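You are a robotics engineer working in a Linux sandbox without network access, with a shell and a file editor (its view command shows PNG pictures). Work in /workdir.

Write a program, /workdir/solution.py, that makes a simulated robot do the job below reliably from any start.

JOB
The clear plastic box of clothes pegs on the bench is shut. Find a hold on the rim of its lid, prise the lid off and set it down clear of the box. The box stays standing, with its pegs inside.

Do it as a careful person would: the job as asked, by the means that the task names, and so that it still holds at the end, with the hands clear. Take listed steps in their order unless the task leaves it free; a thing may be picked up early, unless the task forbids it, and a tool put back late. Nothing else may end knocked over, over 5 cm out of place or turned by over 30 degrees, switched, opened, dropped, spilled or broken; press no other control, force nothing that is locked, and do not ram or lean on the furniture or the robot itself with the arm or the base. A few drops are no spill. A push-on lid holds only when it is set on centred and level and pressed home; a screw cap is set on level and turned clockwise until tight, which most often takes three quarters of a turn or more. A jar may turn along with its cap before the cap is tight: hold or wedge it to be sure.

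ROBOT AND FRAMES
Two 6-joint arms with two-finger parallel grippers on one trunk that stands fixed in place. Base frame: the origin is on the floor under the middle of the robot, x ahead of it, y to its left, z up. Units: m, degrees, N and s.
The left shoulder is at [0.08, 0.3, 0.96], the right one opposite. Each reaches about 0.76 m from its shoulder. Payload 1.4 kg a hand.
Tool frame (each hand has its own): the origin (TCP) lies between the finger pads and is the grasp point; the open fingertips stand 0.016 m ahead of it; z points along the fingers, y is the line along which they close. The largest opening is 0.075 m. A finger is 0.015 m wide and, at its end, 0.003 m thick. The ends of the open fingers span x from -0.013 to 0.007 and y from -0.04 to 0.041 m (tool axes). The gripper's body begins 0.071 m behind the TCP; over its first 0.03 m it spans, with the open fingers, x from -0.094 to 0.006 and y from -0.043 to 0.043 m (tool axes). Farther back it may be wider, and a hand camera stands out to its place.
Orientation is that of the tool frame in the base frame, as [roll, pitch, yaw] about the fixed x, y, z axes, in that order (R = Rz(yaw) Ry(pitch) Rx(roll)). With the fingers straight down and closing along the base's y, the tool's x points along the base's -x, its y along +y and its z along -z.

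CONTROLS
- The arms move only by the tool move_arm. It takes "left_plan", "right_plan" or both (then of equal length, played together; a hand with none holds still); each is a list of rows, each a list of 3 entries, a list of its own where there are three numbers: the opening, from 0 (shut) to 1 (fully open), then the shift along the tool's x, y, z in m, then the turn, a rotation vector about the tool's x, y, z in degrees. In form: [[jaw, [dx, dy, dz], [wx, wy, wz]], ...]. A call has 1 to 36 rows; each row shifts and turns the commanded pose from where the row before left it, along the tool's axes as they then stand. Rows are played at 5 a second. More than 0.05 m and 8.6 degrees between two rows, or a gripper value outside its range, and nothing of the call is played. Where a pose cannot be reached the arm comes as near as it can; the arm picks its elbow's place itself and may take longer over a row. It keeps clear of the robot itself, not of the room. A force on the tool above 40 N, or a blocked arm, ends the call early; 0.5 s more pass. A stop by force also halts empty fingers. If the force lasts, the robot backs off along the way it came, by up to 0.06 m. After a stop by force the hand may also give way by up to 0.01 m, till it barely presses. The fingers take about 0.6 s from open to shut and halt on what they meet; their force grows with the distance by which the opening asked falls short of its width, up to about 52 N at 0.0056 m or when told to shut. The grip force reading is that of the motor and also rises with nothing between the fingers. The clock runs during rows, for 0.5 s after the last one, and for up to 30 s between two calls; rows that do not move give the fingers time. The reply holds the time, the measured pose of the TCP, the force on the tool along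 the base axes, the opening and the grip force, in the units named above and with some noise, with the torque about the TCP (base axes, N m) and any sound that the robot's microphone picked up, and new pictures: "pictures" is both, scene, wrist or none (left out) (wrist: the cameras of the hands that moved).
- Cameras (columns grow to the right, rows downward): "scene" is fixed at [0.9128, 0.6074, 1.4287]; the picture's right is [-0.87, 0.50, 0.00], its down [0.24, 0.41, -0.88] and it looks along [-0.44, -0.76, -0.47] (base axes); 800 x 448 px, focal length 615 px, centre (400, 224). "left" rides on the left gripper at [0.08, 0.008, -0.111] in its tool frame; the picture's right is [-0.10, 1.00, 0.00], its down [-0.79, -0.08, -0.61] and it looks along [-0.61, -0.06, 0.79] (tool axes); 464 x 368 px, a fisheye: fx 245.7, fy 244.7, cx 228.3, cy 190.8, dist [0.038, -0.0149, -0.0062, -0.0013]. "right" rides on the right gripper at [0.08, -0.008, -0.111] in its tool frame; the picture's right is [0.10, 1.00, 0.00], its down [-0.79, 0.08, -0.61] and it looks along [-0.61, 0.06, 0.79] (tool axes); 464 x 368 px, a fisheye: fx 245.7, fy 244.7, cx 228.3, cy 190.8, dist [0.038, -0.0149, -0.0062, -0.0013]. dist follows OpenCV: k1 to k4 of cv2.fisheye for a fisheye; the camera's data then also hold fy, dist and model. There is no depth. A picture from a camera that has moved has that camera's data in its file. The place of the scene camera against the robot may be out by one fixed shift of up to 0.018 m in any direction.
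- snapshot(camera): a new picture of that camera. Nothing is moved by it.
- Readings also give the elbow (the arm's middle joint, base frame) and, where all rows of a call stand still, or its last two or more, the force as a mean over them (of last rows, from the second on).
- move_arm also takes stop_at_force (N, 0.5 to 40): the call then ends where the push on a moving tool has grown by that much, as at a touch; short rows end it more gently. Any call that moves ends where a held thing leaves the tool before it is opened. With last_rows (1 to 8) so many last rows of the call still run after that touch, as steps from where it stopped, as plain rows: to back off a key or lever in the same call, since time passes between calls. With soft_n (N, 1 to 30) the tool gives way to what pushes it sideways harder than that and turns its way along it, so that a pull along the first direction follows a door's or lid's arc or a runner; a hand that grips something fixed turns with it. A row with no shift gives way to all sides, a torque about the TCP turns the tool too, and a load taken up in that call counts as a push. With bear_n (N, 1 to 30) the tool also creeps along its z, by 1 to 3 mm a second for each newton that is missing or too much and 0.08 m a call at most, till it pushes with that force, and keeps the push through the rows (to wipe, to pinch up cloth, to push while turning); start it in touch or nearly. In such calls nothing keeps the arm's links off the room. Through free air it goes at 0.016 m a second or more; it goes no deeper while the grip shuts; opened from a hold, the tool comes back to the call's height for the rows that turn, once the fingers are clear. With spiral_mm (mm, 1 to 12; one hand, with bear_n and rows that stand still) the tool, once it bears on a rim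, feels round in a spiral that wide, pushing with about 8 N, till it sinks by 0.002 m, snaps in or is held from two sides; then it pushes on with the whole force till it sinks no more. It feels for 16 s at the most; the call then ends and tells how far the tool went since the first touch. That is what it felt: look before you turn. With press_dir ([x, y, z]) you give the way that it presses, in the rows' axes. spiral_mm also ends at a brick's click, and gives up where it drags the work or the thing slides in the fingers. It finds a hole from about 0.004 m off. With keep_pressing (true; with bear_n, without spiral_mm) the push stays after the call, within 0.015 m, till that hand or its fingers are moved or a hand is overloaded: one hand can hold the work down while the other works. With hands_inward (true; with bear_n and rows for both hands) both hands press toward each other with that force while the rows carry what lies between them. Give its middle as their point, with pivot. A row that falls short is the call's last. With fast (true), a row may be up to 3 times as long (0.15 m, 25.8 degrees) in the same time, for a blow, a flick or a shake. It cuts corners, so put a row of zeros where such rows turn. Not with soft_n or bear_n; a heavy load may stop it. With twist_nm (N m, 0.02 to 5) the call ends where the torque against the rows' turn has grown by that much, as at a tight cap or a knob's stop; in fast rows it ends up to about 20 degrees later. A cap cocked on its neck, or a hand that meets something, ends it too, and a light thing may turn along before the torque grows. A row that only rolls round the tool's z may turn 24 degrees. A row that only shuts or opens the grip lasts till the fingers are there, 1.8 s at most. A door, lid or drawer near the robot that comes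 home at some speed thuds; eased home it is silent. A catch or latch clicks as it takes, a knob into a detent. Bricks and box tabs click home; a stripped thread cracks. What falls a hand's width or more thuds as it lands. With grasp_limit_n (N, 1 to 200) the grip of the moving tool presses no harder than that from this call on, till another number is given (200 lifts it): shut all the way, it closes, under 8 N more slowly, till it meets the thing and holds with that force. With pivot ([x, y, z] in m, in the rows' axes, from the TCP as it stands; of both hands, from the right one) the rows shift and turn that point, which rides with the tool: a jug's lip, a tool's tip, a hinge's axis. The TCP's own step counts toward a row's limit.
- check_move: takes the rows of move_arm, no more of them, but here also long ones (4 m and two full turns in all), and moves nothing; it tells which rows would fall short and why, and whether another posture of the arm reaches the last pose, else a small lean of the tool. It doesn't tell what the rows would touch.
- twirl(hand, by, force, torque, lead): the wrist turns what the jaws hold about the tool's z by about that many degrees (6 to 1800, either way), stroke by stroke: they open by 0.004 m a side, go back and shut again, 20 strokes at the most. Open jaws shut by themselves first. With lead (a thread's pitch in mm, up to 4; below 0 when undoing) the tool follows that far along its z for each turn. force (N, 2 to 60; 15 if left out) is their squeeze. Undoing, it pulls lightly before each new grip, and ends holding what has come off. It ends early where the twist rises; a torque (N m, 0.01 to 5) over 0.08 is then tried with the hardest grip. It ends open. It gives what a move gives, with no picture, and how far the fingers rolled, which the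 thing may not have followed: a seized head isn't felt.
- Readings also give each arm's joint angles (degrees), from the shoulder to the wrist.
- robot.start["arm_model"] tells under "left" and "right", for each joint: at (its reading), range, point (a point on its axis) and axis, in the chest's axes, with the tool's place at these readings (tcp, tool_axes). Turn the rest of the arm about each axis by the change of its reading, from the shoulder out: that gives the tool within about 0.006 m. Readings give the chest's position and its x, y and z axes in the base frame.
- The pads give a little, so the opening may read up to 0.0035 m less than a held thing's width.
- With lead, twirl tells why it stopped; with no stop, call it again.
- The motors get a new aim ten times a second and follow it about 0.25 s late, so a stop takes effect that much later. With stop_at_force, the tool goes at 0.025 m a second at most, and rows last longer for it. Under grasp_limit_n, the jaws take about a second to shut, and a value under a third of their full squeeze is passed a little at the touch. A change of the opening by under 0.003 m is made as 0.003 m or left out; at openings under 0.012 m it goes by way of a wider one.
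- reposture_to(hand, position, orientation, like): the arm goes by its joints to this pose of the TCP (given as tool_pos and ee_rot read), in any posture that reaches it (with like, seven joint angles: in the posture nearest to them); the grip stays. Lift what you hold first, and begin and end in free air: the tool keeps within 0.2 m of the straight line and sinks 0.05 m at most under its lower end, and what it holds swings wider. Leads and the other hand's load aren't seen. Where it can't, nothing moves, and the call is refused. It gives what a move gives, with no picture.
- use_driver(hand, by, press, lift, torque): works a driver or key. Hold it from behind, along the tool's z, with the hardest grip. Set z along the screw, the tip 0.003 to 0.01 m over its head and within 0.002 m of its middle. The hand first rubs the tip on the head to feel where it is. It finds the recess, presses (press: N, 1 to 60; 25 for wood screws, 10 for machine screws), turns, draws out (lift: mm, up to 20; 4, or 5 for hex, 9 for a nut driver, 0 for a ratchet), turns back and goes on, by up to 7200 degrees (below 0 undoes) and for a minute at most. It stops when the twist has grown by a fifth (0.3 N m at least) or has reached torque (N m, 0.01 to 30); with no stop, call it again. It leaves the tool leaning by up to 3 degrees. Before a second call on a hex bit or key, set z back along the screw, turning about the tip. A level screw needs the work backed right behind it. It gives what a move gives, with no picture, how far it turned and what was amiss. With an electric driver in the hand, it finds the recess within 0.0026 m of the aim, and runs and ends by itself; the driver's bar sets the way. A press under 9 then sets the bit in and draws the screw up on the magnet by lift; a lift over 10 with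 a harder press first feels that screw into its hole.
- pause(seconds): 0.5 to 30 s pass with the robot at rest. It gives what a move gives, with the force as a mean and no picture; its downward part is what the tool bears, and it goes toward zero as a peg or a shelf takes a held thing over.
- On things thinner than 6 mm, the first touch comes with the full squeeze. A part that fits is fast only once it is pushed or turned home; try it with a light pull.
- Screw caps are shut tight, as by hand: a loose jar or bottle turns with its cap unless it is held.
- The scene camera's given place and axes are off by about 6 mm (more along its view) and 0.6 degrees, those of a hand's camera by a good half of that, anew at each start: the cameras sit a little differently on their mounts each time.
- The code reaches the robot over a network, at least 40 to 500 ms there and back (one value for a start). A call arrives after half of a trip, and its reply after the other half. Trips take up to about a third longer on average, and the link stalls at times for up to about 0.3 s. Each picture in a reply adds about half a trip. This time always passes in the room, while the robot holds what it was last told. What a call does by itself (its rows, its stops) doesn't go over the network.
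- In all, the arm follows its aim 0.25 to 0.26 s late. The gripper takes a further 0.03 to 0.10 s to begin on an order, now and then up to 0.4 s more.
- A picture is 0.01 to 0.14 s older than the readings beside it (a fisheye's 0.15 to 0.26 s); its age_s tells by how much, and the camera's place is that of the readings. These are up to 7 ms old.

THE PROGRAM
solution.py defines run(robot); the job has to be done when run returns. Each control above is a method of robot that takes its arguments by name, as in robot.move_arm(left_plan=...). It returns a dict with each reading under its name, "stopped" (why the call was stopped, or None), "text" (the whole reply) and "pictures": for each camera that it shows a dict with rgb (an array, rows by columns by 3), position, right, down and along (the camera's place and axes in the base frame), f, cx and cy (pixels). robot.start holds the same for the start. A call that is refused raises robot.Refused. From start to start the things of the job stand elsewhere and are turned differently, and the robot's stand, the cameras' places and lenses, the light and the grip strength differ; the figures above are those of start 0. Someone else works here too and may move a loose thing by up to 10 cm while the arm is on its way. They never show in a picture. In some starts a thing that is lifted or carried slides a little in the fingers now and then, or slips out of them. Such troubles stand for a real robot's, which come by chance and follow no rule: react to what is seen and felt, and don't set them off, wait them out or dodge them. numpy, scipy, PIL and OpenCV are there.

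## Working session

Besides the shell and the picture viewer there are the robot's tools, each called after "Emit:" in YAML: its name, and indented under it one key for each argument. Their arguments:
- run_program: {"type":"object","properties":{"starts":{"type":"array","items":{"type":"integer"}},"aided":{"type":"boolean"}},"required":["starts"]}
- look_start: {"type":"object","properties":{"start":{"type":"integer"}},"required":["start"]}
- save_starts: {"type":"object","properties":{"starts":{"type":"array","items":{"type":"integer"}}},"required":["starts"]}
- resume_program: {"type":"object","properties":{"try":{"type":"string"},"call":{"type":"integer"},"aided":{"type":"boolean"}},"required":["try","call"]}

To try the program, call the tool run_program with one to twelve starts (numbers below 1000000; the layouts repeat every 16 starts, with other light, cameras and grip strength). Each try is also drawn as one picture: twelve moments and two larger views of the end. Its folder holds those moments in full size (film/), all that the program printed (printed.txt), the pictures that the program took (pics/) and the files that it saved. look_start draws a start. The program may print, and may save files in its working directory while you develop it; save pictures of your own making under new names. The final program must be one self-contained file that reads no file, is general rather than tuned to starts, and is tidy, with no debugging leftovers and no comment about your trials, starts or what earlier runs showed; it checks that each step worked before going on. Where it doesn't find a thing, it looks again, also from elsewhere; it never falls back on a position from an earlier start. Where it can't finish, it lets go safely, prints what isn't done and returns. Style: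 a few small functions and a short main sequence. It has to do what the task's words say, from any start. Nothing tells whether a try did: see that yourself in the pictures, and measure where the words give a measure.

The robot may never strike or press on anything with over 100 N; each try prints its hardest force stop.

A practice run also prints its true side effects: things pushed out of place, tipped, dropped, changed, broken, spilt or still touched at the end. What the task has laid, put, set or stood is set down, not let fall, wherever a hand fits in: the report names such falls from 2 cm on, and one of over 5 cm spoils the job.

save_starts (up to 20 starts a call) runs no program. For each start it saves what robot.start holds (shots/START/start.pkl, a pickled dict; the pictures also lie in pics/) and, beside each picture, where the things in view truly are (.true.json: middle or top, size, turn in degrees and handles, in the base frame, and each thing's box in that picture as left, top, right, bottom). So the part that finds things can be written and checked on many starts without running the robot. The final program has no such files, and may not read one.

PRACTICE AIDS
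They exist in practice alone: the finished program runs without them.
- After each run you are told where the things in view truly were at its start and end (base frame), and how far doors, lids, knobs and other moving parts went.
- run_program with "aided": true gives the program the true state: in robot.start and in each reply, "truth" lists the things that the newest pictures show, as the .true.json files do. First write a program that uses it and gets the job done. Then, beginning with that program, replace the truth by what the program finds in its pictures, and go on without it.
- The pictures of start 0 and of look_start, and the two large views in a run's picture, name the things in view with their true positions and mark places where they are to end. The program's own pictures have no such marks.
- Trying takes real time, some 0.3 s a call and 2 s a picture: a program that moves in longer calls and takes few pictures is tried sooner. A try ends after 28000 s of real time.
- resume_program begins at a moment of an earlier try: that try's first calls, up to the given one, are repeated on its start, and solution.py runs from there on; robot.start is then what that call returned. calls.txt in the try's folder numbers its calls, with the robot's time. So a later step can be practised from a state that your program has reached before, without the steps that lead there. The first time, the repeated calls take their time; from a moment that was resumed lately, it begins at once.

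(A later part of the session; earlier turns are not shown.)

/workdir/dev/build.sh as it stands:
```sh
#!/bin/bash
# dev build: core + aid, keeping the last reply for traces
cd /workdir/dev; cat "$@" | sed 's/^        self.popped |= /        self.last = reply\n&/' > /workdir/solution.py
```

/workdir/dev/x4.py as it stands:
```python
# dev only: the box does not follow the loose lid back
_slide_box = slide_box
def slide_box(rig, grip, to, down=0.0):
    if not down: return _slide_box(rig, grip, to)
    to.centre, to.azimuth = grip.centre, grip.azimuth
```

```bash
cd /workdir && sed -n 420,908p dev/main.py
```

```text
    poses = poses.reshape(-1, 6)
    for seed in range(12):
        lid = poses[np.argmax(rough)]
        fits.append(climb(score, lid, [0.009, 0.009, 0.009, 0.06, 0.06, 0.08], seed))
        rough[(np.linalg.norm(poses[:, :3] - lid[:3], axis=1) < 0.035) & (np.abs(np.sin(poses[:, 5] - lid[5])) < 0.4)] = -1
    return max(zip(fits, score(np.array(fits), 1)), key=lambda f: f[1])


# ---------------------------------------------------------------- poses

def best_azimuth(centre):
    """The line across the box along which the two arms push best against each other."""
    return 90 + 1.1 * bearing(centre)


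@dataclass
class Grip:
    """How the hands take the box. across points from the prier's wall to the holder's, along away from the robot."""

    holder: Arm
    prier: Arm
    centre: np.ndarray
    azimuth: float
    crosswise: int

    @property
    def across(self):
        return self.holder.side * heading(self.azimuth)

    @property
    def along(self):
        return heading(self.azimuth - 90)

    @property
    def skew(self):
        return (self.azimuth - best_azimuth(self.centre)) * self.holder.side

    @property
    def width(self):
        return LID_SIZE[self.crosswise]

    def guess(self):
        return np.array([*self.centre[:2], np.radians(self.azimuth + 90 * self.crosswise), 0, 0, 0])

    def at(self, guess):
        return replace(self, centre=np.array([*guess[:2], 0.0]), azimuth=np.degrees(guess[2]) - 90 * self.crosswise)

    def moved(self, by):
        return self.at(self.guess()[:3] + by)


def all_grips(rig, box):
    return [Grip(holder, prier, np.array([*box[:2], 0.0]), np.degrees(box[2]) % 180 - 90 * quarters, quarters % 2)
            for holder, prier in (rig.arms, rig.arms[::-1]) for quarters in range(-2, 3)]


def choose_grip(rig, box):
    """The grip within the holder's reach for which the box has to be turned least."""
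    return min((grip for grip in all_grips(rig, box) if -20 < grip.skew < 75),
               key=lambda grip: abs(grip.skew - 3) + 3000 * grip.holder.inverse(*pinch_pose(grip))[1])


def prying_place(grip):
    """The box slid and turned no more than the prier needs."""
    shoulder = grip.prier.points[0]
    x = np.clip(0.63, grip.centre[0] - 0.04, grip.centre[0])
    room = np.sqrt(max(PRYING_REACH ** 2 - (x - shoulder[0]) ** 2, 0.06))
    slid = replace(grip, centre=np.array([x, np.clip(grip.centre[1], shoulder[1] - room, shoulder[1] + room), 0.0]))
    return replace(slid, azimuth=grip.azimuth + (np.clip(slid.skew, 0, 7) - slid.skew) * grip.holder.side)


def free_spots(grip, box, home, view):
    """Places for the held lid on the holder's side, clear of where the box is and where it belongs, the barest first."""
    side = grip.holder.side
    spots = [replace(grip, centre=np.array([x, box[1] + side * y, 0.0]), azimuth=90 + side * turn)
             for x in np.arange(0.54, 0.73, 0.015) for y in (0.28, 0.31, 0.34, 0.37) for turn in range(0, 91, 15)]
    spots = [spot for spot in spots if clearance(spot.guess(), box) > 0.075 and clearance(spot.guess(), home) > 0.055]
    places = np.array([footprint(spot.guess()) for spot in spots])
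    crowding = np.exp(-view.room(places.reshape(-1, 2)) / 0.015).reshape(len(spots), -1)
    # Near the bench's front edge the lid may stand out a little; behind, it would rest on other things.
    crowding *= np.where(places[..., 0] < places[..., 0].mean(axis=1, keepdims=True), 0.2, 1.0)
    effort = [0.03 * abs(spot.centre[1] - box[1]) + 0.001 * np.linalg.norm(spot.across - grip.across) for spot in spots]
    return [spots[i] for i in np.argsort(crowding.mean(axis=1) + 0.1 * crowding.max(axis=1) + effort)]


def look_pose(arm, again=False):
    if again:
        return np.array([0.37, 0.2 * arm.side, 1.17]), frame(heading(-12 * arm.side), 62, -UP), OPEN
    return np.array([0.39, 0.33 * arm.side, 1.12]), frame(heading(-30 * arm.side), 58, -UP), OPEN


def pinch_pose(grip):
    """The holder's pose with its fingers above and below the rim, their slanting edges along the wall."""
    R = frame(-grip.across + grip.along * np.tan(np.radians(33)), 3, grip.along)
    tip = grip.centre + grip.across * (grip.width / 2 - OVERHANG) + UP * (SKIRT_Z + LID_THICKNESS / 2)
    return tip - R @ [-0.009, 0, 0.016], R


def laying_poses(grip, spot):
    """The holder's poses with the lifted lid over a spot, its far edge on the bench, for letting go, and clear of it."""
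    arm = grip.holder
    turn = turned(UP * np.radians(spot.azimuth - grip.azimuth))
    p, R = spot.centre + arm.offset + turn @ (arm.aim[0] - arm.offset - grip.centre), turn @ arm.aim[1]
    low = np.array([p[0], p[1], BENCH_Z + 0.042 + arm.offset[2]])
    clear = low - level(R[:, 2]) * 0.05
    return (p, R), (low, dipped(R, 13)), (low + UP * 0.003, dipped(R, 20)), (clear + UP * 0.003, dipped(R, 20))


def wall_pose(grip):
    """The holder's pose with its fingers astride the wall of the open box."""
    top = grip.centre + grip.across * (grip.width / 2 - OVERHANG) + UP * (BENCH_Z + BOX_HEIGHT)
    return top - grip.along * (LID_SIZE[1 - grip.crosswise] / 2 - 0.07) - UP * 0.012, frame(grip.along, 28, -UP)


def choose_wall(rig, box, home):
    """The grip on a wall that stays within reach, and most nearly in line with the arm, as the box is slid home."""
    def awkwardness(grip):
        arm, poses = grip.holder, (wall_pose(grip), wall_pose(grip.moved(way(box, home))))
        return max(20 * arm.inverse(p + UP * height, R)[1] - unit(p - arm.points[0]) @ R[:, 2]
                   for (p, R), height in product(poses, (0, 0.07)))

    return min((grip for grip in all_grips(rig, box) if grip.along[0] > 0), key=awkwardness)


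def pry_pose(grip, gap):
    """The prier's pose with both fingertips at the wall, the upper one right under the rim."""
    slant = np.radians(np.clip(26 + 1.2 * grip.skew, 25, 50))
    R = frame(grip.across + grip.along * np.tan(slant), 0, grip.across + UP * WALL_LEAN)
    tip = grip.centre - grip.across * (grip.width / 2 - OVERHANG) - grip.along * 0.02 + UP * (SKIRT_Z - 0.004)
    return tip - R @ fingertip(R, gap, 1), R


def fingertip(R, gap, upper):
    """The corner of the prier's upper (1) or lower (-1) fingertip that meets the wall, in the tool's frame."""
    return np.array([0.005, upper * np.sign(R[2, 1]) * gap / 2, 0.016])


def upper_tip(arm):
    return arm.p + arm.R @ fingertip(arm.R, arm.gap, 1)


def hover_pose(p, R, outward):
    """A pose short of a working pose, from which the hand's camera sees the box."""
    return p - R[:, 2] * 0.04 + outward * 0.04 + UP * 0.045, dipped(R, 11), OPEN


def rim_holds():
    """Ways to pinch a loose lid, in its own frame: the side taken, in quarter turns, and the tool's pose."""
    for quarters, hand, slant, shift in product(range(4), (1, -1), (0, 30, -25), (0, 0.05, -0.05)):
        out, along = heading(90 * quarters), hand * heading(90 * quarters + 90)
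        R = frame(along * np.tan(np.radians(slant)) - out, 0, along)
        yield quarters, (out * (LID_SIZE[quarters % 2] / 2 - BITE) + along * shift - R @ [-0.003, 0, 0.016], R)


def at_lid(lid, pose):
    return lid[:3] + lid_axes(lid) @ pose[0], lid_axes(lid) @ pose[1]


def retake_poses(lid, hold):
    """The poses for looking at a fallen lid, for coming up to it, for pinching it, and with it lifted and level."""
    p, R = hold
    lifted = np.array([*lid[:2], SKIRT_Z + LIFT, 0, 0, lid[5]])
    return (*(at_lid(lid, pose) for pose in (hover_pose(p, R, -R[:, 2]), (p - R[:, 2] * 0.045, R), hold)), at_lid(lifted, hold))


def hand_room(p, R, box):
    """How far the half open hand is from the box, and from the bench."""
    points = p + np.vstack(hand_parts(0.05)) @ R.T
    from_box = np.abs((points - [*box[:2], BENCH_Z]) @ turned(UP * box[2])) - [*LID_SIZE / 2 - OVERHANG, BOX_HEIGHT]
    return from_box.max(axis=1).min(), np.maximum(points[:, 2] - BENCH_Z, BENCH_FRONT - points[:, 0]).min()


def choose_hold(rig, lid, box):
    """The hold on a fallen lid that leaves the hand most room, with the grip that it gives."""
    options = []
    for arm, (quarters, hold) in product(rig.arms, rim_holds()):
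        poses = retake_poses(lid, hold)
        room = min(min(hand_room(*poses[0], box)) - 0.015, *hand_room(*poses[2], box), 0.03)
        grip = Grip(arm, None, lid[:3] * [1, 1, 0], np.degrees(lid[5]) + 90 * quarters + 90 * (1 - arm.side), quarters % 2)
        if room > -0.015:
            options.append((room - 0.06 * np.linalg.norm(poses[0][0] - arm.p), grip, hold, poses))
    for _, grip, hold, poses in sorted(options, key=lambda option: -option[0]):
        if all(grip.holder.reaches(*pose) for pose in poses):
            return grip, hold
    raise Failed("no hold on the fallen lid is within reach")


# ---------------------------------------------------------------- steps

def look(rig, again):
    """Views of the bench from all three cameras."""
    for arm in rig.arms:
        arm.rebase()
    rig.move({arm: look_pose(arm, again) for arm in rig.arms}, hold=1, may_stop=True)
    return {arm: rig.view(arm) for arm in (None, *rig.arms)}


def surveys(rig, model):
    """Each look, from one place and then another, in which two cameras agree on the box: the box, and the views."""
    for again in (False, True):
        views, errors = look(rig, again), rig.camera_errors.setdefault(again, {})
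        for arm, error in errors.items():
            views[arm].correct(*error)
        found = {arm: view.search(model) for arm, view in views.items()}
        log_look(list(views.values()), list(found.values()))
        for box, best in sorted(found.values(), key=lambda f: -f[1]):
            agreed = [arm for arm in views if near(found[arm][0], box, 0.05, 16)]
            sure = {arm: found[arm][0] for arm in agreed if found[arm][1] > 0.6}
            if best > 0.6 and len(agreed) > 1:
                box = box[:3] + np.mean([way(box, guess) for guess in sure.values()], axis=0)
                for arm in sure.keys() - errors.keys():
                    errors[arm] = sure[arm], box
                    views[arm].correct(*errors[arm])
                yield box, views
                break


def find_box(rig):
    for box, views in surveys(rig, SHUT_BOX):
        return box, views
    raise Failed("the shut box is not to be seen")


def find_lid(rig):
    """Where the loose lid and the open box are."""
    for box, views in surveys(rig, OPEN_BOX):
        lid, score = search_lid([view for view in views.values() if view.trusted], box)
        log_lid(lid, score, box)
        if score > 0.38:
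            return lid, box
    raise Failed("the lid and the open box are not to be seen")


def sight(rig, arm, grip, least, model=SHUT_BOX):
    """Measure the box from close by, and with it the error of the arm's readings."""
    view = rig.view(arm)
    guess, score = view.fit(model, grip.guess())
    log_sight(view, guess, score)
    if score < least or np.linalg.norm(guess[:2] - grip.centre[:2]) > 0.05:
        raise Failed("the box is not where it was")
    arm.tilt = turned([*guess[3:5], 0])
    lever = arm.p + arm.R[:, 2] * 0.05 - view.position
    arm.offset = arm.tilt @ lever - lever + UP * guess[5]
    arm.rebase()
    return grip.at(guess)


def check_hold(arm):
    if not arm.holds_rim():
        raise Failed("no hold on the rim")


def approach(rig, grip):
    """Bring the holder near the lid's rim; gives the grip as measured from there."""
    rig.move({grip.holder: hover_pose(*pinch_pose(grip), grip.across)}, hold=2)
    return sight(rig, grip.holder, grip, 0.64)


def pinch_rim(rig, grip):
    """Take the lid's rim between the holder's fingers."""
    arm = grip.holder
    p, R = arm.corrected(*pinch_pose(grip))
    p = p - UP * 0.005
    rig.move({arm: (p + grip.across * 0.025, R, 0.045)}, step=0.02, hold=1)
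    trace(rig, grip, "short", p + grip.across * 0.025)
    arm.rebase()
    rig.move({arm: (p - grip.across * 0.02, R, 0.045)}, step=0.01)
    rig.move({arm: (p - grip.across * 0.025, R, 0.0)}, rows=5)
    trace(rig, grip, "pinched", p)
    check_hold(arm)
    rig.move({arm: (p + UP * 0.003, R, 0.0)}, step=0.008)


def slide_box(rig, grip, to, down=0.0):
    """Slide and turn the held box on the bench, bearing down on it a little."""
    arm = grip.holder
    p, R, _ = arm.aim
    middle, angle = grip.centre + arm.offset, to.azimuth - grip.azimuth
    for part in np.linspace(0, 1, int(abs(angle) / 20) + 2)[1:]:
        turn = turned(UP * np.radians(angle * part))
        rig.move({arm: (middle + turn @ (p - middle) + (to.centre - grip.centre) * part - UP * down, turn @ R, 0.0)}, step=0.008)
    trace(rig, grip, f"slid {angle:.0f} {np.round((to.centre - grip.centre)[:2] * 1000)} w{grip.width} {arm.name}")


def squeeze(rig, grip, rest, push, lift, gap, low):
    """The prier pushes on the wall, as if at low under its upper fingertip, and lifts; the holder bears against it."""
    holder, prier = grip.holder, grip.prier
    (hp, hR), (tip, R) = rest[holder], rest[prier]
    if push:
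        if not holder.holds_rim():
            return
        tip = tip + grip.across * np.clip((upper_tip(prier) - tip) @ grip.across, -0.03, 0.03)
    force = grip.across * push + UP * lift
    goals = {prier: (*prier.pushing(tip - R @ fingertip(R, gap, 1), R, prier.tilt @ force, tip - UP * low), gap),
             holder: (*holder.pushing(hp, hR, holder.tilt @ -force, hp + hR @ [-0.025, 0, 0]), 0.0)}
    rig.move(goals, step=0.012, rows=3, hold=1, may_stop=True)
    trace(rig, grip, f"N{push:.0f} U{lift:.0f} g{gap * 1000:.0f}")


def hook_rim(rig, grip, gap):
    """Set the prier's fingertips on the wall and slide them up to the rim; gives where both hands rest."""
    holder, prier = grip.holder, grip.prier
    p, R = prier.corrected(*pry_pose(grip, gap))
    below = UP * 0.011
    rig.move({prier: (p - below - grip.across * 0.025, R, gap)}, step=0.02, hold=1)
    trace(rig, grip, "short", p - below - grip.across * 0.025, prier)
    prier.rebase()
    rig.move({prier: (p - below, R, gap)}, step=0.012)
    tip = p + R @ fingertip(R, gap, 1)
    rest = {holder: holder.aim[:2], prier: (tip - below, R)}
    squeeze(rig, grip, rest, 7, 0, gap, gap / 2)
    rest[prier] = tip + UP * 0.006, R
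    for lift in (5, 7, 9):
        squeeze(rig, grip, rest, 5, lift, gap, gap / 2)
        if upper_tip(prier)[2] > tip[2] + 0.002:
            break
    return rest


def prise(rig, grip):
    """Spread the prier's jaws under the rim, harder and harder, until the lid is heard to pop."""
    prier = grip.prier
    rig.move({prier: hover_pose(*pry_pose(grip, HOOK_GAP), -grip.across)}, hold=2)
    for _ in range(2):
        grip = sight(rig, prier, grip, 0.52)
        rest = hook_rim(rig, grip, HOOK_GAP)
        for push, gap in ((13, 0.0645), (19, 0.068), (26, 0.0715), (33, OPEN)):
            squeeze(rig, grip, rest, push, push * OPEN / grip.width + 3, gap, gap + 0.015)
            if rig.popped or np.linalg.norm(upper_tip(prier) - rest[prier][0]) > 0.025:
                break
        squeeze(rig, grip, rest, 0, 0, gap, 0)
        rig.move({prier: hover_pose(*prier.corrected(*pry_pose(grip, OPEN)), -grip.across)}, step=0.02, hold=1)
        check_hold(grip.holder)
        if rig.popped:
            break


def back_off(rig, arm):
    """Open a hand and take it back and up, out of the way."""
    arm.rebase()
    p, R, _ = arm.aim
    if p[2] < SKIRT_Z + 0.035:
        back = p - level(R[:, 2]) * 0.06 + UP * 0.025
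        for to in (p, back, np.array([back[0], back[1], SKIRT_Z + 0.08])):
            rig.move({arm: (to, R, max(arm.gap, 0.045))}, step=0.015, rows=3, may_stop=True)
    rig.move({arm: look_pose(arm)}, may_stop=True)


def loosen_lid(rig, grip):
    """Bring the box round to the prier, prise the lid loose, and put the box back as it stood."""
    place = prying_place(grip)
    slide_box(rig, grip, place)
    check_hold(grip.holder)
    try:
        prise(rig, place)
    finally:
        back_off(rig, grip.prier)
        if grip.holder.holds_rim():
            slide_box(rig, place, grip, down=0.008)


def lift_lid(rig, grip):
    """Lift the lid and see that the box stays behind; gives the grip as the lid now lies in the fingers."""
    arm = grip.holder
    arm.rebase()
    p, R = arm.lifted_from = arm.aim[:2]
    before = rig.view(arm)
    guess, score = before.fit(SHUT_BOX, grip.guess())
    log_sight(before, guess, score, "before")
    rig.move({arm: (p + UP * LIFT, R, 0.0)}, step=0.012)
    trace(rig, grip, "lifted", p + UP * LIFT)
    check_hold(arm)
    rig.popped = before.likeness(rig.view(arm), guess) < 0.7
    if not rig.popped:
        raise Failed("the lid is still fast on the box")
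    return grip.at(guess)


def set_down(rig, grip, box, home, view):
    """Lay the lid on the barest spot that is within reach."""
    arm = grip.holder
    plans = (laying_poses(grip, spot) for spot in free_spots(grip, box, home, view))
    plan = next((plan for plan in plans if all(hand_room(*pose, box)[0] > 0.06 and arm.reaches(*pose) for pose in plan)), None)
    if not plan:
        raise Failed("no room for the lid within reach")
    over, low, tipped, clear = plan
    rig.move({arm: (*over, 0.0)}, step=0.025)
    check_hold(arm)
    rig.move({arm: (*low, 0.0)}, step=0.015, hold=1, may_stop=True)
    trace(rig, grip, "low", low[0])
    check_hold(arm)
    arm.lifted_from = None
    rig.move({arm: (*tipped, OPEN)}, rows=5, may_stop=True)
    rig.move({arm: (*clear, OPEN)}, step=0.008, may_stop=True)


def retake_lid(rig, lid, box):
    """Pinch the rim of a fallen lid, lift it and hold it level; gives the grip."""
    grip, hold = choose_hold(rig, lid, box)
    arm = grip.holder
    p, R = retake_poses(lid, hold)[0]
    rig.move({arm: (p + UP * 0.07, R, OPEN)})
    rig.move({arm: (p, R, OPEN)}, step=0.02, hold=2)
    view = rig.view(arm)
    seen, score = view.fit_lid(lid)
    log_near(view, lid, seen, score, hold)
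    if score < 0.65:
        raise Failed("the lid is not where it was")
    arm.offset = UP * (seen[2] - lid[2])
    _, short, (p, R), lifted = retake_poses(seen, hold)
    arm.rebase()
    rig.move({arm: (*short, 0.05)}, step=0.012, hold=1)
    arm.rebase()
    for deeper in (0.008, 0.028):
        rig.move({arm: (*arm.aim[:2], 0.05)})
        rig.move({arm: (p + R[:, 2] * deeper, R, 0.05)}, step=0.012, hold=1)
        rig.move({arm: (*arm.aim[:2], 0.0)}, rows=4)
        trace(rig, grip, "retaken", arm.aim[0])
        if arm.holds_rim():
            break
    check_hold(arm)
    arm.lifted_from = arm.aim[:2]
    rig.move({arm: (lifted[0] + arm.offset, lifted[1], 0.0)}, step=0.012)
    trace(rig, grip, "raised", lifted[0] + arm.offset)
    check_hold(arm)
    return replace(grip, centre=seen[:3] * [1, 1, 0], azimuth=grip.azimuth + np.degrees(seen[5] - lid[5]))


def put_back(rig, box, home):
    """Take the open box by a wall and slide it to where it stood."""
    grip = choose_wall(rig, box, home)
    arm = grip.holder
    grip = sight(rig, arm, grip, 0.5, OPEN_BOX)
    p, R = arm.corrected(*wall_pose(grip))
    rig.move({arm: (p + UP * 0.07, R, OPEN)}, hold=2)
    arm.rebase()
    rig.move({arm: (p, R, OPEN)}, step=0.012)
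    rig.move({arm: (p, R, 0.0)}, rows=5)
    trace(rig, grip, f"astride {bearing(grip.along):.0f}", p)
    slide_box(rig, grip, grip.moved(way(box, home)))
    p, R, _ = arm.aim
    for height in (0, 0.07):
        rig.move({arm: (p + UP * height, R, OPEN)}, step=0.02, rows=3)


def lies_clear(lid, box):
    return lid[2] < BENCH_Z + 0.03 and clearance(lid[[0, 1, 5]], box) > 0.02


def let_go(rig):
    """Put back what a hand has lifted, and take both hands out of the way."""
    for arm in rig.arms:
        if arm.lifted_from and arm.holds_rim():
            p, R = arm.lifted_from
            for height in (LIFT, 0):
                rig.move({arm: (p + UP * height, R, 0.0)}, step=0.012, may_stop=True)
        arm.lifted_from = None
        back_off(rig, arm)


def run(robot):
    rig, home = Rig(robot), None
    for _ in range(ROUNDS):
        try:
            if not rig.popped:
                box, bench = find_box(rig)
                grip = approach(rig, choose_grip(rig, box))
                home = box if home is None else home
                pinch_rim(rig, grip)
                loosen_lid(rig, grip)
                grip = lift_lid(rig, grip)
                set_down(rig, grip, grip.guess(), home, bench[grip.holder])
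            lid, box = find_lid(rig)
            say("home", np.round(way(box, home) * [1000, 1000, 57.3]))
            if not lies_clear(lid, box):
                grip = retake_lid(rig, lid, box)
                set_down(rig, grip, box, home, bench[grip.holder])
            elif not near(box, home, 0.032, 20):
                put_back(rig, box, home)
            else:
                print("Done: the lid lies on the bench, clear of the box.")
                dump()
                return
        except (Failed, robot.Refused) as why:
            print(f"Letting go: {why}.")
            say("FAILED", why)
            let_go(rig)
    print("Not done:", "the lid is not seen lying clear with the box in its place." if rig.popped else "the lid is still on the box.")
    dump()
```

```bash
cd /workdir && dev/build.sh main.py aid.py x4.py && python3 -m py_compile solution.py && cat dev/sum.sh && ls runs | tail -8
```

```text
#!/bin/bash
# one line per try of a run number
cd /workdir; for d in $(ls -d runs/$1_*); do f=$d/say.txt; echo "${d#runs/} looks:$(grep -c '^look' $f) $(grep '^sight' $f | awk '{printf "%s ",$3}')pry:$(grep -c '^N13' $f) $(grep -m1 POP $f | cut -d' ' -f1) $(grep -m1 '^slid' $f | cut -d' ' -f2-6) like:$(grep '^likeness' $f | cut -d' ' -f2 | xargs) $(grep '^low' $f | cut -d' ' -f2-3) $(grep '^lid' $f | tail -1) $(grep FAILED $f | xargs)" | sed 's/  */ /g'; done
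037_start20009
037_start21
037_start9
038_start20000
038_start21
038_start23
038_start30
038_start9
```

Emit:
run_program:
  starts: [30,9,23,20009]
  aided: true

```text
start 30: the program ran to its end; ended at 89 s after 56 calls; force stops 0; side effects: none; picture: runs/039_start30/film.png
truly, at the start (base frame, m): storage box middle [0.605, -0.108, 0.897], turned -38.0 degrees; clothes peg middle [0.538, -0.119, 0.844], turned 49.0 degrees; peg jaw middle [0.537, -0.112, 0.844], turned to -0.0 degrees (shut 0.0, open 14.0); peg jaw middle [0.557, -0.124, 0.844], turned to -0.0 degrees (shut 0.0, open 14.0); clothes peg middle [0.559, -0.131, 0.844], turned 56.0 degrees; peg jaw middle [0.594, -0.156, 0.844], turned to -0.0 degrees (shut 0.0, open 14.0); peg jaw middle [0.578, -0.136, 0.844], turned to -0.0 degrees (shut 0.0, open 14.0); clothes peg middle [0.58, -0.143, 0.844], turned 54.0 degrees; clothes peg middle [0.595, -0.163, 0.844], turned 52.0 degrees; peg jaw middle [0.615, -0.168, 0.844], turned to -0.0 degrees (shut 0.0, open 14.0); clothes peg middle [0.616, -0.175, 0.844], turned 50.0 degrees; storage box lid middle [0.605, -0.108, 0.96], turned -38.0 degrees; peg jaw middle [0.612, -0.054, 0.844], turned to -0.0 degrees (shut 0.0, open 14.0); clothes peg middle [0.614, -0.061, 0.844], turned 53.0 degrees; clothes peg middle [0.599, -0.041, 0.844], turned 55.0 degrees; peg jaw middle [0.633, -0.066, 0.844], turned to -0.0 degrees (shut 0.0, open 14.0)
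truly, at the end (base frame, m): storage box middle [0.591, -0.132, 0.897], turned -39.0 degrees; storage box lid middle [0.603, -0.397, 0.842], turned -91.0 degrees; clothes peg middle [0.525, -0.139, 0.844], turned 47.0 degrees; peg jaw middle [0.524, -0.132, 0.844], turned to -0.0 degrees (shut 0.0, open 14.0); peg jaw middle [0.544, -0.145, 0.844], turned to -0.0 degrees (shut 0.0, open 14.0); clothes peg middle [0.546, -0.152, 0.844], turned 54.0 degrees; peg jaw middle [0.58, -0.178, 0.844], turned to -0.0 degrees (shut 0.0, open 14.0); clothes peg middle [0.581, -0.185, 0.844], turned 50.0 degrees; peg jaw middle [0.565, -0.158, 0.844], turned to -0.0 degrees (shut 0.0, open 14.0); clothes peg middle [0.567, -0.165, 0.844], turned 52.0 degrees; peg jaw middle [0.601, -0.191, 0.844], turned to -0.0 degrees (shut 0.0, open 14.0); clothes peg middle [0.602, -0.198, 0.844], turned 48.0 degrees; clothes peg middle [0.604, -0.082, 0.844], turned 51.0 degrees; peg jaw middle [0.603, -0.075, 0.844], turned to -0.0 degrees (shut 0.0, open 14.0); peg jaw middle [0.623, -0.089, 0.844], turned to -0.0 degrees (shut 0.0, open 14.0); clothes peg middle [0.624, -0.096, 0.844], turned 49.0 degrees
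truly, parts that move: peg jaw turns from 0 (shut) to 14 (open) degrees: -0 at the start, -0 to -0 on the way, -0 at the end; peg jaw turns from 0 (shut) to 14 (open) degrees: -0 at the start, -0 to -0 on the way, -0 at the end; peg jaw turns from 0 (shut) to 14 (open) degrees: -0 at the start, -0 to -0 on the way, -0 at the end; peg jaw turns from 0 (shut) to 14 (open) degrees: -0 at the start, -0 to -0 on the way, -0 at the end; peg jaw turns from 0 (shut) to 14 (open) degrees: -0 at the start, -0 to -0 on the way, -0 at the end; peg jaw turns from 0 (shut) to 14 (open) degrees: -0 at the start, -0 to -0 on the way, -0 at the end; peg jaw turns from 0 (shut) to 14 (open) degrees: -0 at the start, -0 to -0 on the way, -0 at the end; peg jaw turns from 0 (shut) to 14 (open) degrees: -0 at the start, -0 to -0 on the way, -0 at the end
Done: the lid lies on the bench, clear of the box.

start 9: the program ran to its end; ended at 99 s after 60 calls; force stops 0; side effects: none; picture: runs/039_start9/film.png
truly, at the start (base frame, m): storage box middle [0.583, 0.19, 0.897], turned -33.0 degrees; peg jaw middle [0.516, 0.181, 0.844], turned to -0.0 degrees (shut 0.0, open 14.0); clothes peg middle [0.517, 0.174, 0.844], turned 53.0 degrees; peg jaw middle [0.569, 0.263, 0.844], turned to -0.0 degrees (shut 0.0, open 14.0); clothes peg middle [0.572, 0.256, 0.844], turned 60.0 degrees; peg jaw middle [0.537, 0.17, 0.844], turned to -0.0 degrees (shut 0.0, open 14.0); clothes peg middle [0.539, 0.164, 0.844], turned 60.0 degrees; peg jaw middle [0.586, 0.245, 0.844], turned to -0.0 degrees (shut 0.0, open 14.0); clothes peg middle [0.588, 0.238, 0.844], turned 58.0 degrees; peg jaw middle [0.559, 0.16, 0.844], turned to -0.0 degrees (shut 0.0, open 14.0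); clothes peg middle [0.561, 0.153, 0.844], turned 58.0 degrees; peg jaw middle [0.608, 0.234, 0.844], turned to -0.0 degrees (shut 0.0, open 14.0); storage box lid middle [0.583, 0.19, 0.96], turned -33.0 degrees; clothes peg middle [0.61, 0.227, 0.844], turned 56.0 degrees; peg jaw middle [0.576, 0.142, 0.844], turned to -0.0 degrees (shut 0.0, open 14.0); peg jaw middle [0.63, 0.223, 0.844], turned to -0.0 degrees (shut 0.0, open 14.0)
truly, at the end (base frame, m): storage box middle [0.597, 0.188, 0.897], turned -32.0 degrees; peg jaw middle [0.583, 0.26, 0.844], turned to -0.0 degrees (shut 0.0, open 14.0); peg jaw middle [0.532, 0.176, 0.844], turned to -0.0 degrees (shut 0.0, open 14.0); clothes peg middle [0.586, 0.253, 0.844], turned 62.0 degrees; clothes peg middle [0.534, 0.169, 0.844], turned 55.0 degrees; peg jaw middle [0.601, 0.243, 0.844], turned to -0.0 degrees (shut 0.0, open 14.0); peg jaw middle [0.553, 0.165, 0.844], turned to -0.0 degrees (shut 0.0, open 14.0); clothes peg middle [0.604, 0.236, 0.844], turned 60.0 degrees; clothes peg middle [0.555, 0.158, 0.844], turned 60.0 degrees; peg jaw middle [0.623, 0.23, 0.844], turned to -0.0 degrees (shut 0.0, open 14.0); peg jaw middle [0.576, 0.155, 0.844], turned to -0.0 degrees (shut 0.0, open 14.0); clothes peg middle [0.625, 0.223, 0.844], turned 56.0 degrees; clothes peg middle [0.578, 0.148, 0.844], turned 58.0 degrees; peg jaw middle [0.644, 0.221, 0.844], turned to -0.0 degrees (shut 0.0, open 14.0); peg jaw middle [0.591, 0.136, 0.844], turned to -0.0 degrees (shut 0.0, open 14.0); clothes peg middle [0.646, 0.214, 0.844], turned 54.0 degrees
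truly, parts that move: peg jaw turns from 0 (shut) to 14 (open) degrees: -0 at the start, -0 to -0 on the way, -0 at the end; peg jaw turns from 0 (shut) to 14 (open) degrees: -0 at the start, -0 to -0 on the way, -0 at the end; peg jaw turns from 0 (shut) to 14 (open) degrees: -0 at the start, -0 to -0 on the way, -0 at the end; peg jaw turns from 0 (shut) to 14 (open) degrees: -0 at the start, -0 to -0 on the way, -0 at the end; peg jaw turns from 0 (shut) to 14 (open) degrees: -0 at the start, -0 to -0 on the way, -0 at the end; peg jaw turns from 0 (shut) to 14 (open) degrees: -0 at the start, -0 to -0 on the way, -0 at the end; peg jaw turns from 0 (shut) to 14 (open) degrees: -0 at the start, -0 to -0 on the way, -0 at the end; peg jaw turns from 0 (shut) to 14 (open) degrees: -0 at the start, -0 to -0 on the way, -0 at the end
Done: the lid lies on the bench, clear of the box.

start 23: the program ran to its end; ended at 98 s after 60 calls; force stops 0; side effects: none; picture: runs/039_start23/film.png
truly, at the start (base frame, m): storage box middle [0.665, -0.1, 0.897], turned -93.0 degrees; clothes peg middle [0.616, -0.148, 0.844], turned -6.0 degrees; peg jaw middle [0.621, -0.143, 0.844], turned to -0.0 degrees (shut 0.0, open 14.0); clothes peg middle [0.614, -0.123, 0.844], turned -4.0 degrees; peg jaw middle [0.619, -0.118, 0.844], turned to -0.0 degrees (shut 0.0, open 14.0); clothes peg middle [0.622, -0.1, 0.844], turned -1.0 degrees; peg jaw middle [0.627, -0.094, 0.844], turned to -0.0 degrees (shut 0.0, open 14.0); clothes peg middle [0.62, -0.075, 0.844], turned 1.0 degrees; peg jaw middle [0.625, -0.07, 0.844], turned to -0.0 degrees (shut 0.0, open 14.0); clothes peg middle [0.618, -0.051, 0.844], turned -6.0 degrees; peg jaw middle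 [0.624, -0.046, 0.844], turned to -0.0 degrees (shut 0.0, open 14.0); storage box lid middle [0.665, -0.1, 0.96], turned -93.0 degrees; clothes peg middle [0.705, -0.152, 0.844], turned -8.0 degrees; peg jaw middle [0.71, -0.148, 0.844], turned to -0.0 degrees (shut 0.0, open 14.0); clothes peg middle [0.712, -0.129, 0.844], turned -6.0 degrees; peg jaw middle [0.717, -0.124, 0.844], turned to -0.0 degrees (shut 0.0, open 14.0)
truly, at the end (base frame, m): storage box middle [0.657, -0.115, 0.897], turned -90.0 degrees; clothes peg middle [0.61, -0.169, 0.844], turned -1.0 degrees; peg jaw middle [0.615, -0.164, 0.844], turned to -0.0 degrees (shut 0.0, open 14.0); clothes peg middle [0.607, -0.145, 0.844], turned 1.0 degrees; peg jaw middle [0.612, -0.139, 0.844], turned to -0.0 degrees (shut 0.0, open 14.0); clothes peg middle [0.613, -0.12, 0.844], turned 3.0 degrees; peg jaw middle [0.618, -0.114, 0.844], turned to -0.0 degrees (shut 0.0, open 14.0); storage box lid middle [0.648, 0.226, 0.842], turned -1.0 degrees; clothes peg middle [0.61, -0.096, 0.844], turned 5.0 degrees; peg jaw middle [0.614, -0.09, 0.844], turned to -0.0 degrees (shut 0.0, open 14.0); clothes peg middle [0.608, -0.071, 0.844], turned -2.0 degrees; peg jaw middle [0.612, -0.066, 0.844], turned to -0.0 degrees (shut 0.0, open 14.0)
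truly, parts that move: peg jaw turns from 0 (shut) to 14 (open) degrees: -0 at the start, -0 to -0 on the way, -0 at the end; peg jaw turns from 0 (shut) to 14 (open) degrees: -0 at the start, -0 to -0 on the way, -0 at the end; peg jaw turns from 0 (shut) to 14 (open) degrees: -0 at the start, -0 to -0 on the way, -0 at the end; peg jaw turns from 0 (shut) to 14 (open) degrees: -0 at the start, -0 to -0 on the way, -0 at the end; peg jaw turns from 0 (shut) to 14 (open) degrees: -0 at the start, -0 to -0 on the way, -0 at the end; peg jaw turns from 0 (shut) to 14 (open) degrees: -0 at the start, -0 to -0 on the way, -0 at the end; peg jaw turns from 0 (shut) to 14 (open) degrees: -0 at the start, -0 to -0 on the way, -0 at the end; peg jaw turns from 0 (shut) to 14 (open) degrees: -0 at the start, -0 to -0 on the way, -0 at the end
Done: the lid lies on the bench, clear of the box.

start 20009: the program ran to its end; ended at 152 s after 85 calls; force stops 0; side effects: none; picture: runs/039_start20009/film.png
truly, at the start (base frame, m): storage box middle [0.583, 0.19, 0.897], turned -33.0 degrees; peg jaw middle [0.516, 0.181, 0.844], turned to -0.0 degrees (shut 0.0, open 14.0); clothes peg middle [0.517, 0.174, 0.844], turned 53.0 degrees; peg jaw middle [0.569, 0.263, 0.844], turned to -0.0 degrees (shut 0.0, open 14.0); clothes peg middle [0.572, 0.256, 0.844], turned 60.0 degrees; peg jaw middle [0.537, 0.17, 0.844], turned to -0.0 degrees (shut 0.0, open 14.0); clothes peg middle [0.539, 0.164, 0.844], turned 60.0 degrees; peg jaw middle [0.586, 0.245, 0.844], turned to -0.0 degrees (shut 0.0, open 14.0); clothes peg middle [0.588, 0.238, 0.844], turned 58.0 degrees; peg jaw middle [0.559, 0.16, 0.844], turned to -0.0 degrees (shut 0.0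, open 14.0); clothes peg middle [0.561, 0.153, 0.844], turned 58.0 degrees; peg jaw middle [0.608, 0.234, 0.844], turned to -0.0 degrees (shut 0.0, open 14.0); storage box lid middle [0.583, 0.19, 0.96], turned -33.0 degrees; clothes peg middle [0.61, 0.227, 0.844], turned 56.0 degrees; peg jaw middle [0.576, 0.142, 0.844], turned to -0.0 degrees (shut 0.0, open 14.0); clothes peg middle [0.578, 0.135, 0.844], turned 56.0 degrees
truly, at the end (base frame, m): storage box middle [0.583, 0.186, 0.897], turned -35.0 degrees; peg jaw middle [0.574, 0.261, 0.844], turned to -0.0 degrees (shut 0.0, open 14.0); peg jaw middle [0.519, 0.179, 0.844], turned to -0.0 degrees (shut 0.0, open 14.0); clothes peg middle [0.576, 0.254, 0.844], turned 59.0 degrees; clothes peg middle [0.521, 0.172, 0.844], turned 54.0 degrees; peg jaw middle [0.592, 0.242, 0.844], turned to -0.0 degrees (shut 0.0, open 14.0); peg jaw middle [0.54, 0.167, 0.844], turned to -0.0 degrees (shut 0.0, open 14.0); clothes peg middle [0.594, 0.235, 0.844], turned 57.0 degrees; clothes peg middle [0.543, 0.161, 0.844], turned 61.0 degrees; peg jaw middle [0.562, 0.156, 0.844], turned to -0.0 degrees (shut 0.0, open 14.0); peg jaw middle [0.613, 0.23, 0.844], turned to -0.0 degrees (shut 0.0, open 14.0); clothes peg middle [0.565, 0.15, 0.844], turned 59.0 degrees; clothes peg middle [0.615, 0.224, 0.844], turned 54.0 degrees; peg jaw middle [0.635, 0.219, 0.844], turned to -0.0 degrees (shut 0.0, open 14.0); peg jaw middle [0.579, 0.136, 0.844], turned to -0.0 degrees (shut 0.0, open 14.0); clothes peg middle [0.637, 0.212, 0.844], turned 53.0 degrees
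truly, parts that move: peg jaw turns from 0 (shut) to 14 (open) degrees: -0 at the start, -0 to -0 on the way, -0 at the end; peg jaw turns from 0 (shut) to 14 (open) degrees: -0 at the start, -0 to -0 on the way, -0 at the end; peg jaw turns from 0 (shut) to 14 (open) degrees: -0 at the start, -0 to -0 on the way, -0 at the end; peg jaw turns from 0 (shut) to 14 (open) degrees: -0 at the start, -0 to -0 on the way, -0 at the end; peg jaw turns from 0 (shut) to 14 (open) degrees: -0 at the start, -0 to -0 on the way, -0 at the end; peg jaw turns from 0 (shut) to 14 (open) degrees: -0 at the start, -0 to -0 on the way, -0 at the end; peg jaw turns from 0 (shut) to 14 (open) degrees: -0 at the start, -0 to -0 on the way, -0 at the end; peg jaw turns from 0 (shut) to 14 (open) degrees: -0 at the start, -0 to -0 on the way, -0 at the end
Done: the lid lies on the bench, clear of the box.
```

```bash
cd /workdir; dev/sum.sh 039; grep -h '^home' runs/039_*/say.txt; cat runs/039_start20009/say.txt | cut -c1-200; cat runs/039_start20009/printed.txt
```

```text
039_start20009 looks:5 s0.80 s0.65 s0.72 s0.73 s0.70 pry:1 N13 -37 [ 0. -62.] like:-0.14 gap 12.8 lid [678. 517. 838.] yaw 148 t3 s0.48 clear 0.080 
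039_start23 looks:4 s0.84 s0.70 s0.65 pry:1 N26 0 [-37. 0.] like:-0.23 gap 12.9 lid [648. 221. 844.] yaw 178 t1 s0.92 clear 0.132 
039_start30 looks:3 s0.84 s0.64 s0.71 pry:1 N19 19 [0. 0.] w0.236 right like:0.02 gap 12.8 lid [ 581. -402. 830.] yaw 85 t2 s0.56 clear 0.024 
039_start9 looks:4 s0.82 s0.63 s0.82 pry:1 N13 -36 [ 0. -56.] like:-0.17 gap 12.7 lid [651. 511. 837.] yaw 148 t1 s0.70 clear 0.063 
home [ 1. 56. 39.]
home [16. 44. 43.]
home [14. 47. 43.]
home [ 4.  3. -1.]
home [35. -4.  1.]
home [ 9. 10. -2.]
home [ -8.  -0. -22.]
home [18. 25. -1.]
home [ 7. 51. 38.]
home [-5.  2. -7.]
look box [583, 190, 897] -33 t0 lid [583, 190, 960] -33 t0 scene s0.90 e[ 8. 24.] -0.8 tilt[0.  0.4] dz10 | left s0.84 e[-0. 11.] 1.5 tilt[-4.   0.7] dz-7 | right s0.78 e[14. 10.] 0.8 tilt[0.9 2.5] dz
sight left s0.80 e[1. 5.] 1.2 tilt[-2.9 -0.4] dz-17
short gap 44.9 off [-3.  2. -3.]  
pinched gap 12.8 off [ 21. -11.  10.] box [596, 179, 897] -37 t0 lid [596, 179, 960] -37 t0 
slid -37 [  0. -62.] w0.184 left gap 12.5 box [585, 135, 899] -72 t1 lid [585, 134, 962] -72 t1 
sight right s0.65 e[7. 4.] -1.7 tilt[1.3 1. ] dz-3
short gap 12.5 off [-1. -0.  1.]  
N7 U0 g59 n-88 t-22 z939 lean 5.7 gap 58.9/0 F 7,4,-2 B 7,3  
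N5 U5 g59 n-89 t-21 z944 lean 5.5 gap 59.2/2 F 5,-6,8 B 5,7  
N5 U7 g59 n-90 t-21 z953 lean 5.7 gap 58.6/0 F 5,-6,8 B 6,10  
N13 U8 g64 n-87 t-22 z957 lean 6.0 gap 64.7/1 F 14,-2,9 B 12,7 POP  heard: pop
N0 U0 g64 n-91 t-19 z953 lean 6.0 gap 64.7/0 F 1,-2,1 B 2,2 POP 
before left s0.63 e[-4.  3.] 0.8 tilt[-1.7 -0.6] dz-13
lifted gap 12.8 off [ -1.  -3. -23.] box [584, 134, 897] -72 t0 lid [582, 130, 1021] -73 t2 
likeness -0.14
low gap 12.8 off [ 8. -4. 15.] box [584, 134, 897] -72 t0 lid [666, 496, 867] -33 t10 
look box [584, 134, 897] -72 t0 scene s0.83 e[10. 17.] 0.1 tilt[0.  0.1] dz2 | left s0.66 e[ 2. 16.] 0.4 tilt[ 0.  -0.2] dz5 | right s0.64 e[ 4. 12.] -0.2 tilt[ 0. -0.] dz2
lid [672. 513. 843.] yaw 147 t1 s0.54 clear 0.091
home [ 1. 56. 39.]
sight left s0.72 e[ -4. -13.] 4.0 tilt[0.1 0.3] dz12
astride 22 gap 0.0 off [ 6. -3.  9.] box [584, 134, 897] -72 t0 
slid 39 [ 1. 56.] w0.184 left gap 0.0 box [584, 134, 897] -72 t0 
look box [568, 144, 897] -76 t0 scene s0.86 e[10. 18.] 1.3 tilt[-0.   0.1] dz3 | left s0.70 e[ 2. 20.] 2.0 tilt[-0.3 -0.1] dz5 | right s0.67 e[ 5. 13.] -0.3 tilt[ 0.  -0.1] dz1
lid [672. 513. 843.] yaw 148 t2 s0.54 clear 0.086
home [16. 44. 43.]
sight left s0.73 e[ 7. 15.] 1.4 tilt[-2.5  3.8] dz30
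astride 15 gap 0.0 off [-0. -0. -0.] box [568, 144, 897] -76 t0 
slid 43 [16. 44.] w0.184 left gap 0.0 box [568, 144, 897] -76 t0 
look box [568, 144, 897] -76 t0 scene s0.86 e[11. 18.] 1.5 tilt[-0.   0.1] dz3 | left s0.70 e[ 8. 15.] 1.2 tilt[-0.2  0.2] dz-1 | right s0.67 e[6. 9.] -0.0 tilt[ 0.  -0.1] dz2
lid [672. 513. 842.] yaw 148 t1 s0.44 clear 0.089
home [14. 47. 43.]
sight left s0.70 e[ 9. 13.] -0.1 tilt[-3.2  3.5] dz19
astride 14 gap 2.3 off [ 2. -2. -0.] box [566, 149, 897] -77 t0 
slid 43 [14. 47.] w0.184 left gap 2.0 box [582, 186, 897] -35 t0 
look box [583, 186, 897] -35 t0 scene s0.84 e[11. 17.] 1.7 tilt[0.1 0.1] dz6 | left s0.79 e[ 5. 16.] 0.3 tilt[0.  0.1] dz3 | right s0.74 e[-7. 15.] 10.2 tilt[ 0.1 -0.1] dz3
lid [678. 517. 838.] yaw 148 t3 s0.48 clear 0.080
home [ 4.  3. -1.]
Done: the lid lies on the bench, clear of the box.
```

```bash
cd /workdir && grep -h '^astride' runs/03[89]_*/say.txt | cut -c1-60; cat dev/vt.py; cat dev/t30.py | head -40
```

```text
astride 1 gap 2.0 off [6. 0. 7.] box [603, -45, 897] 87 t0 
astride -2 gap 2.2 off [ 6. -2.  8.] box [584, -8, 897] -92 
astride -15 gap 2.6 off [ 6. -4. 10.] box [594, -124, 901] -
astride 22 gap 2.6 off [ 5. -6.  3.] box [592, 136, 899] -69
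astride 22 gap 0.0 off [ 6. -3.  9.] box [584, 134, 897] -72
astride 15 gap 0.0 off [-0. -0. -0.] box [568, 144, 897] -76
astride 14 gap 2.3 off [ 2. -2. -0.] box [566, 149, 897] -77
astride -2 gap 2.7 off [3. 2. 3.] box [625, -112, 897] -91 t
astride -21 gap 2.6 off [ 5. -7. 10.] box [606, -123, 900] -
astride 21 gap 2.6 off [ 6. -7.  3.] box [592, 140, 899] -69
import sys,pickle,time,glob,types; sys.path.insert(0,'/workdir/dev')
from main import *
def mk(sh):
    arm=sh['tool'] and types.SimpleNamespace(p=sh['tool'][0],R=sh['tool'][1],gap=sh['tool'][2],name=sh['name'])
    return View(sh['pic'],arm)
def shots(folders,tag):
    for f in folders:
        try: L=pickle.load(open(f+'/shots.pkl','rb'))
        except FileNotFoundError: continue
        for sh in L:
            if sh['tag']==tag and 'pic' in sh: yield f.split('/')[-1],sh
def true_guess(sh,k='box'):
    t=sh['truth'][k]; return np.array([*t['centre'][:2],np.radians(t['yaw']),0,0,0])
def draw(view, model, g, im, col=(0,255,0)):
    p,R=view.place(g[None]); p,R=p[0],R[0]
    pts,one,other=model.transpose(1,0,2); eye=R.T@(view.position-p)
    sil=(np.sum((eye-pts)*one,1)>0)!=(np.sum((eye-pts)*other,1)>0)
    v,u=view.pixels((pts[sil]@R.T+p-view.position)@view.axes.T)
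    s=im.shape[1]/view.cues.shape[1]
    for a,b in zip(u,v):
        if abs(a)<5000 and abs(b)<5000: cv2.circle(im,(int(((a+.5)*s-.5)*16),int(((b+.5)*s-.5)*16)),20,col,-1,cv2.LINE_AA,4)
def image(v,w=600):
    im=np.clip(v.picture['rgb'][...,::-1]*1.3,0,255).astype('uint8')
    im=cv2.resize(im,(w,im.shape[0]*w//im.shape[1]),interpolation=cv2.INTER_CUBIC); return im
def save(ims,cols=3):
    H=max(i.shape[0] for i in ims); ims=[np.pad(i,((0,H-i.shape[0]),(0,0),(0,0))) for i in ims]; ims+=[ims[0]*0]*(-len(ims)%cols)
    cv2.imwrite('/tmp/m.png',np.vstack([np.hstack(ims[i:i+cols]) for i in range(0,len(ims),cols)]))
def tiperr(v,g,g0):
    p,R=v.place(g[None]); p0,R0=v.place(g0[None])
    tip=v.arm.p+v.arm.R[:,2]*0.06+(g0[0]-v.arm.p[0],g0[1]-v.arm.p[1],0)/np.linalg.norm(g0[:2]-v.arm.p[:2])*0.03-UP*0.04
    return np.r_[1000*(R0[0]@(R[0].T@(tip-p[0]))+p0[0]-tip), np.degrees(rotvec(R0[0]@R[0].T))]
if __name__=='__main__':
    ims=[]
    for f,sh in shots(sys.argv[1:],'sight'):
        v=mk(sh); g0=true_guess(sh)
        res=sorted([v.refine(SHUT_BOX,g0,s) for s in range(5)],key=lambda r:-r[1])
        E=np.array([tiperr(v,g,g0) for g,s in res])
        print(f,sh['name'][0],'s',np.round([res[0][1],res[-1][1]],2),'true-read',E[0].round(1),'sd',E.std(0).round(1))
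        im=image(v); draw(v,SHUT_BOX,res[0][0],im); ims.append(im)
    save(ims[:6],3 if len(ims)!=4 else 2)
# replay the surveys of earlier tries: the measured way home against the true one
from vt import *
import main
from multiprocessing import Pool
main.log_look=lambda *a:None
def one(f):
    L=[sh for _,sh in shots([f],'look')]; L=[L[i:i+3] for i in range(0,len(L),3)]
    if len(L)!=2 or 'box' not in L[0][0]['truth'] and 0: return None
    rig=types.SimpleNamespace(camera_errors={}); out=[]
    for shs,model in zip(L,(SHUT_BOX,OPEN_BOX)):
        main.look=lambda rig,again: {sh['name']:mk(sh) for sh in shs} if not again else (_ for _ in ()).throw(Failed())
        try: out.append(next(surveys(rig,model))[0])
        except Failed: return f,None
    return f,out
if __name__=='__main__':
    F=sorted(glob.glob('runs/03[567]_*'))
    with Pool(2) as p: R=[r for r in p.map(one,F) if r]
    for f,o in R: print(f[5:],o and (np.round(o[0]*[1000,1000,57.3]).tolist(), np.round(way(*o)*[1000,1000,57.3]).tolist()))
```

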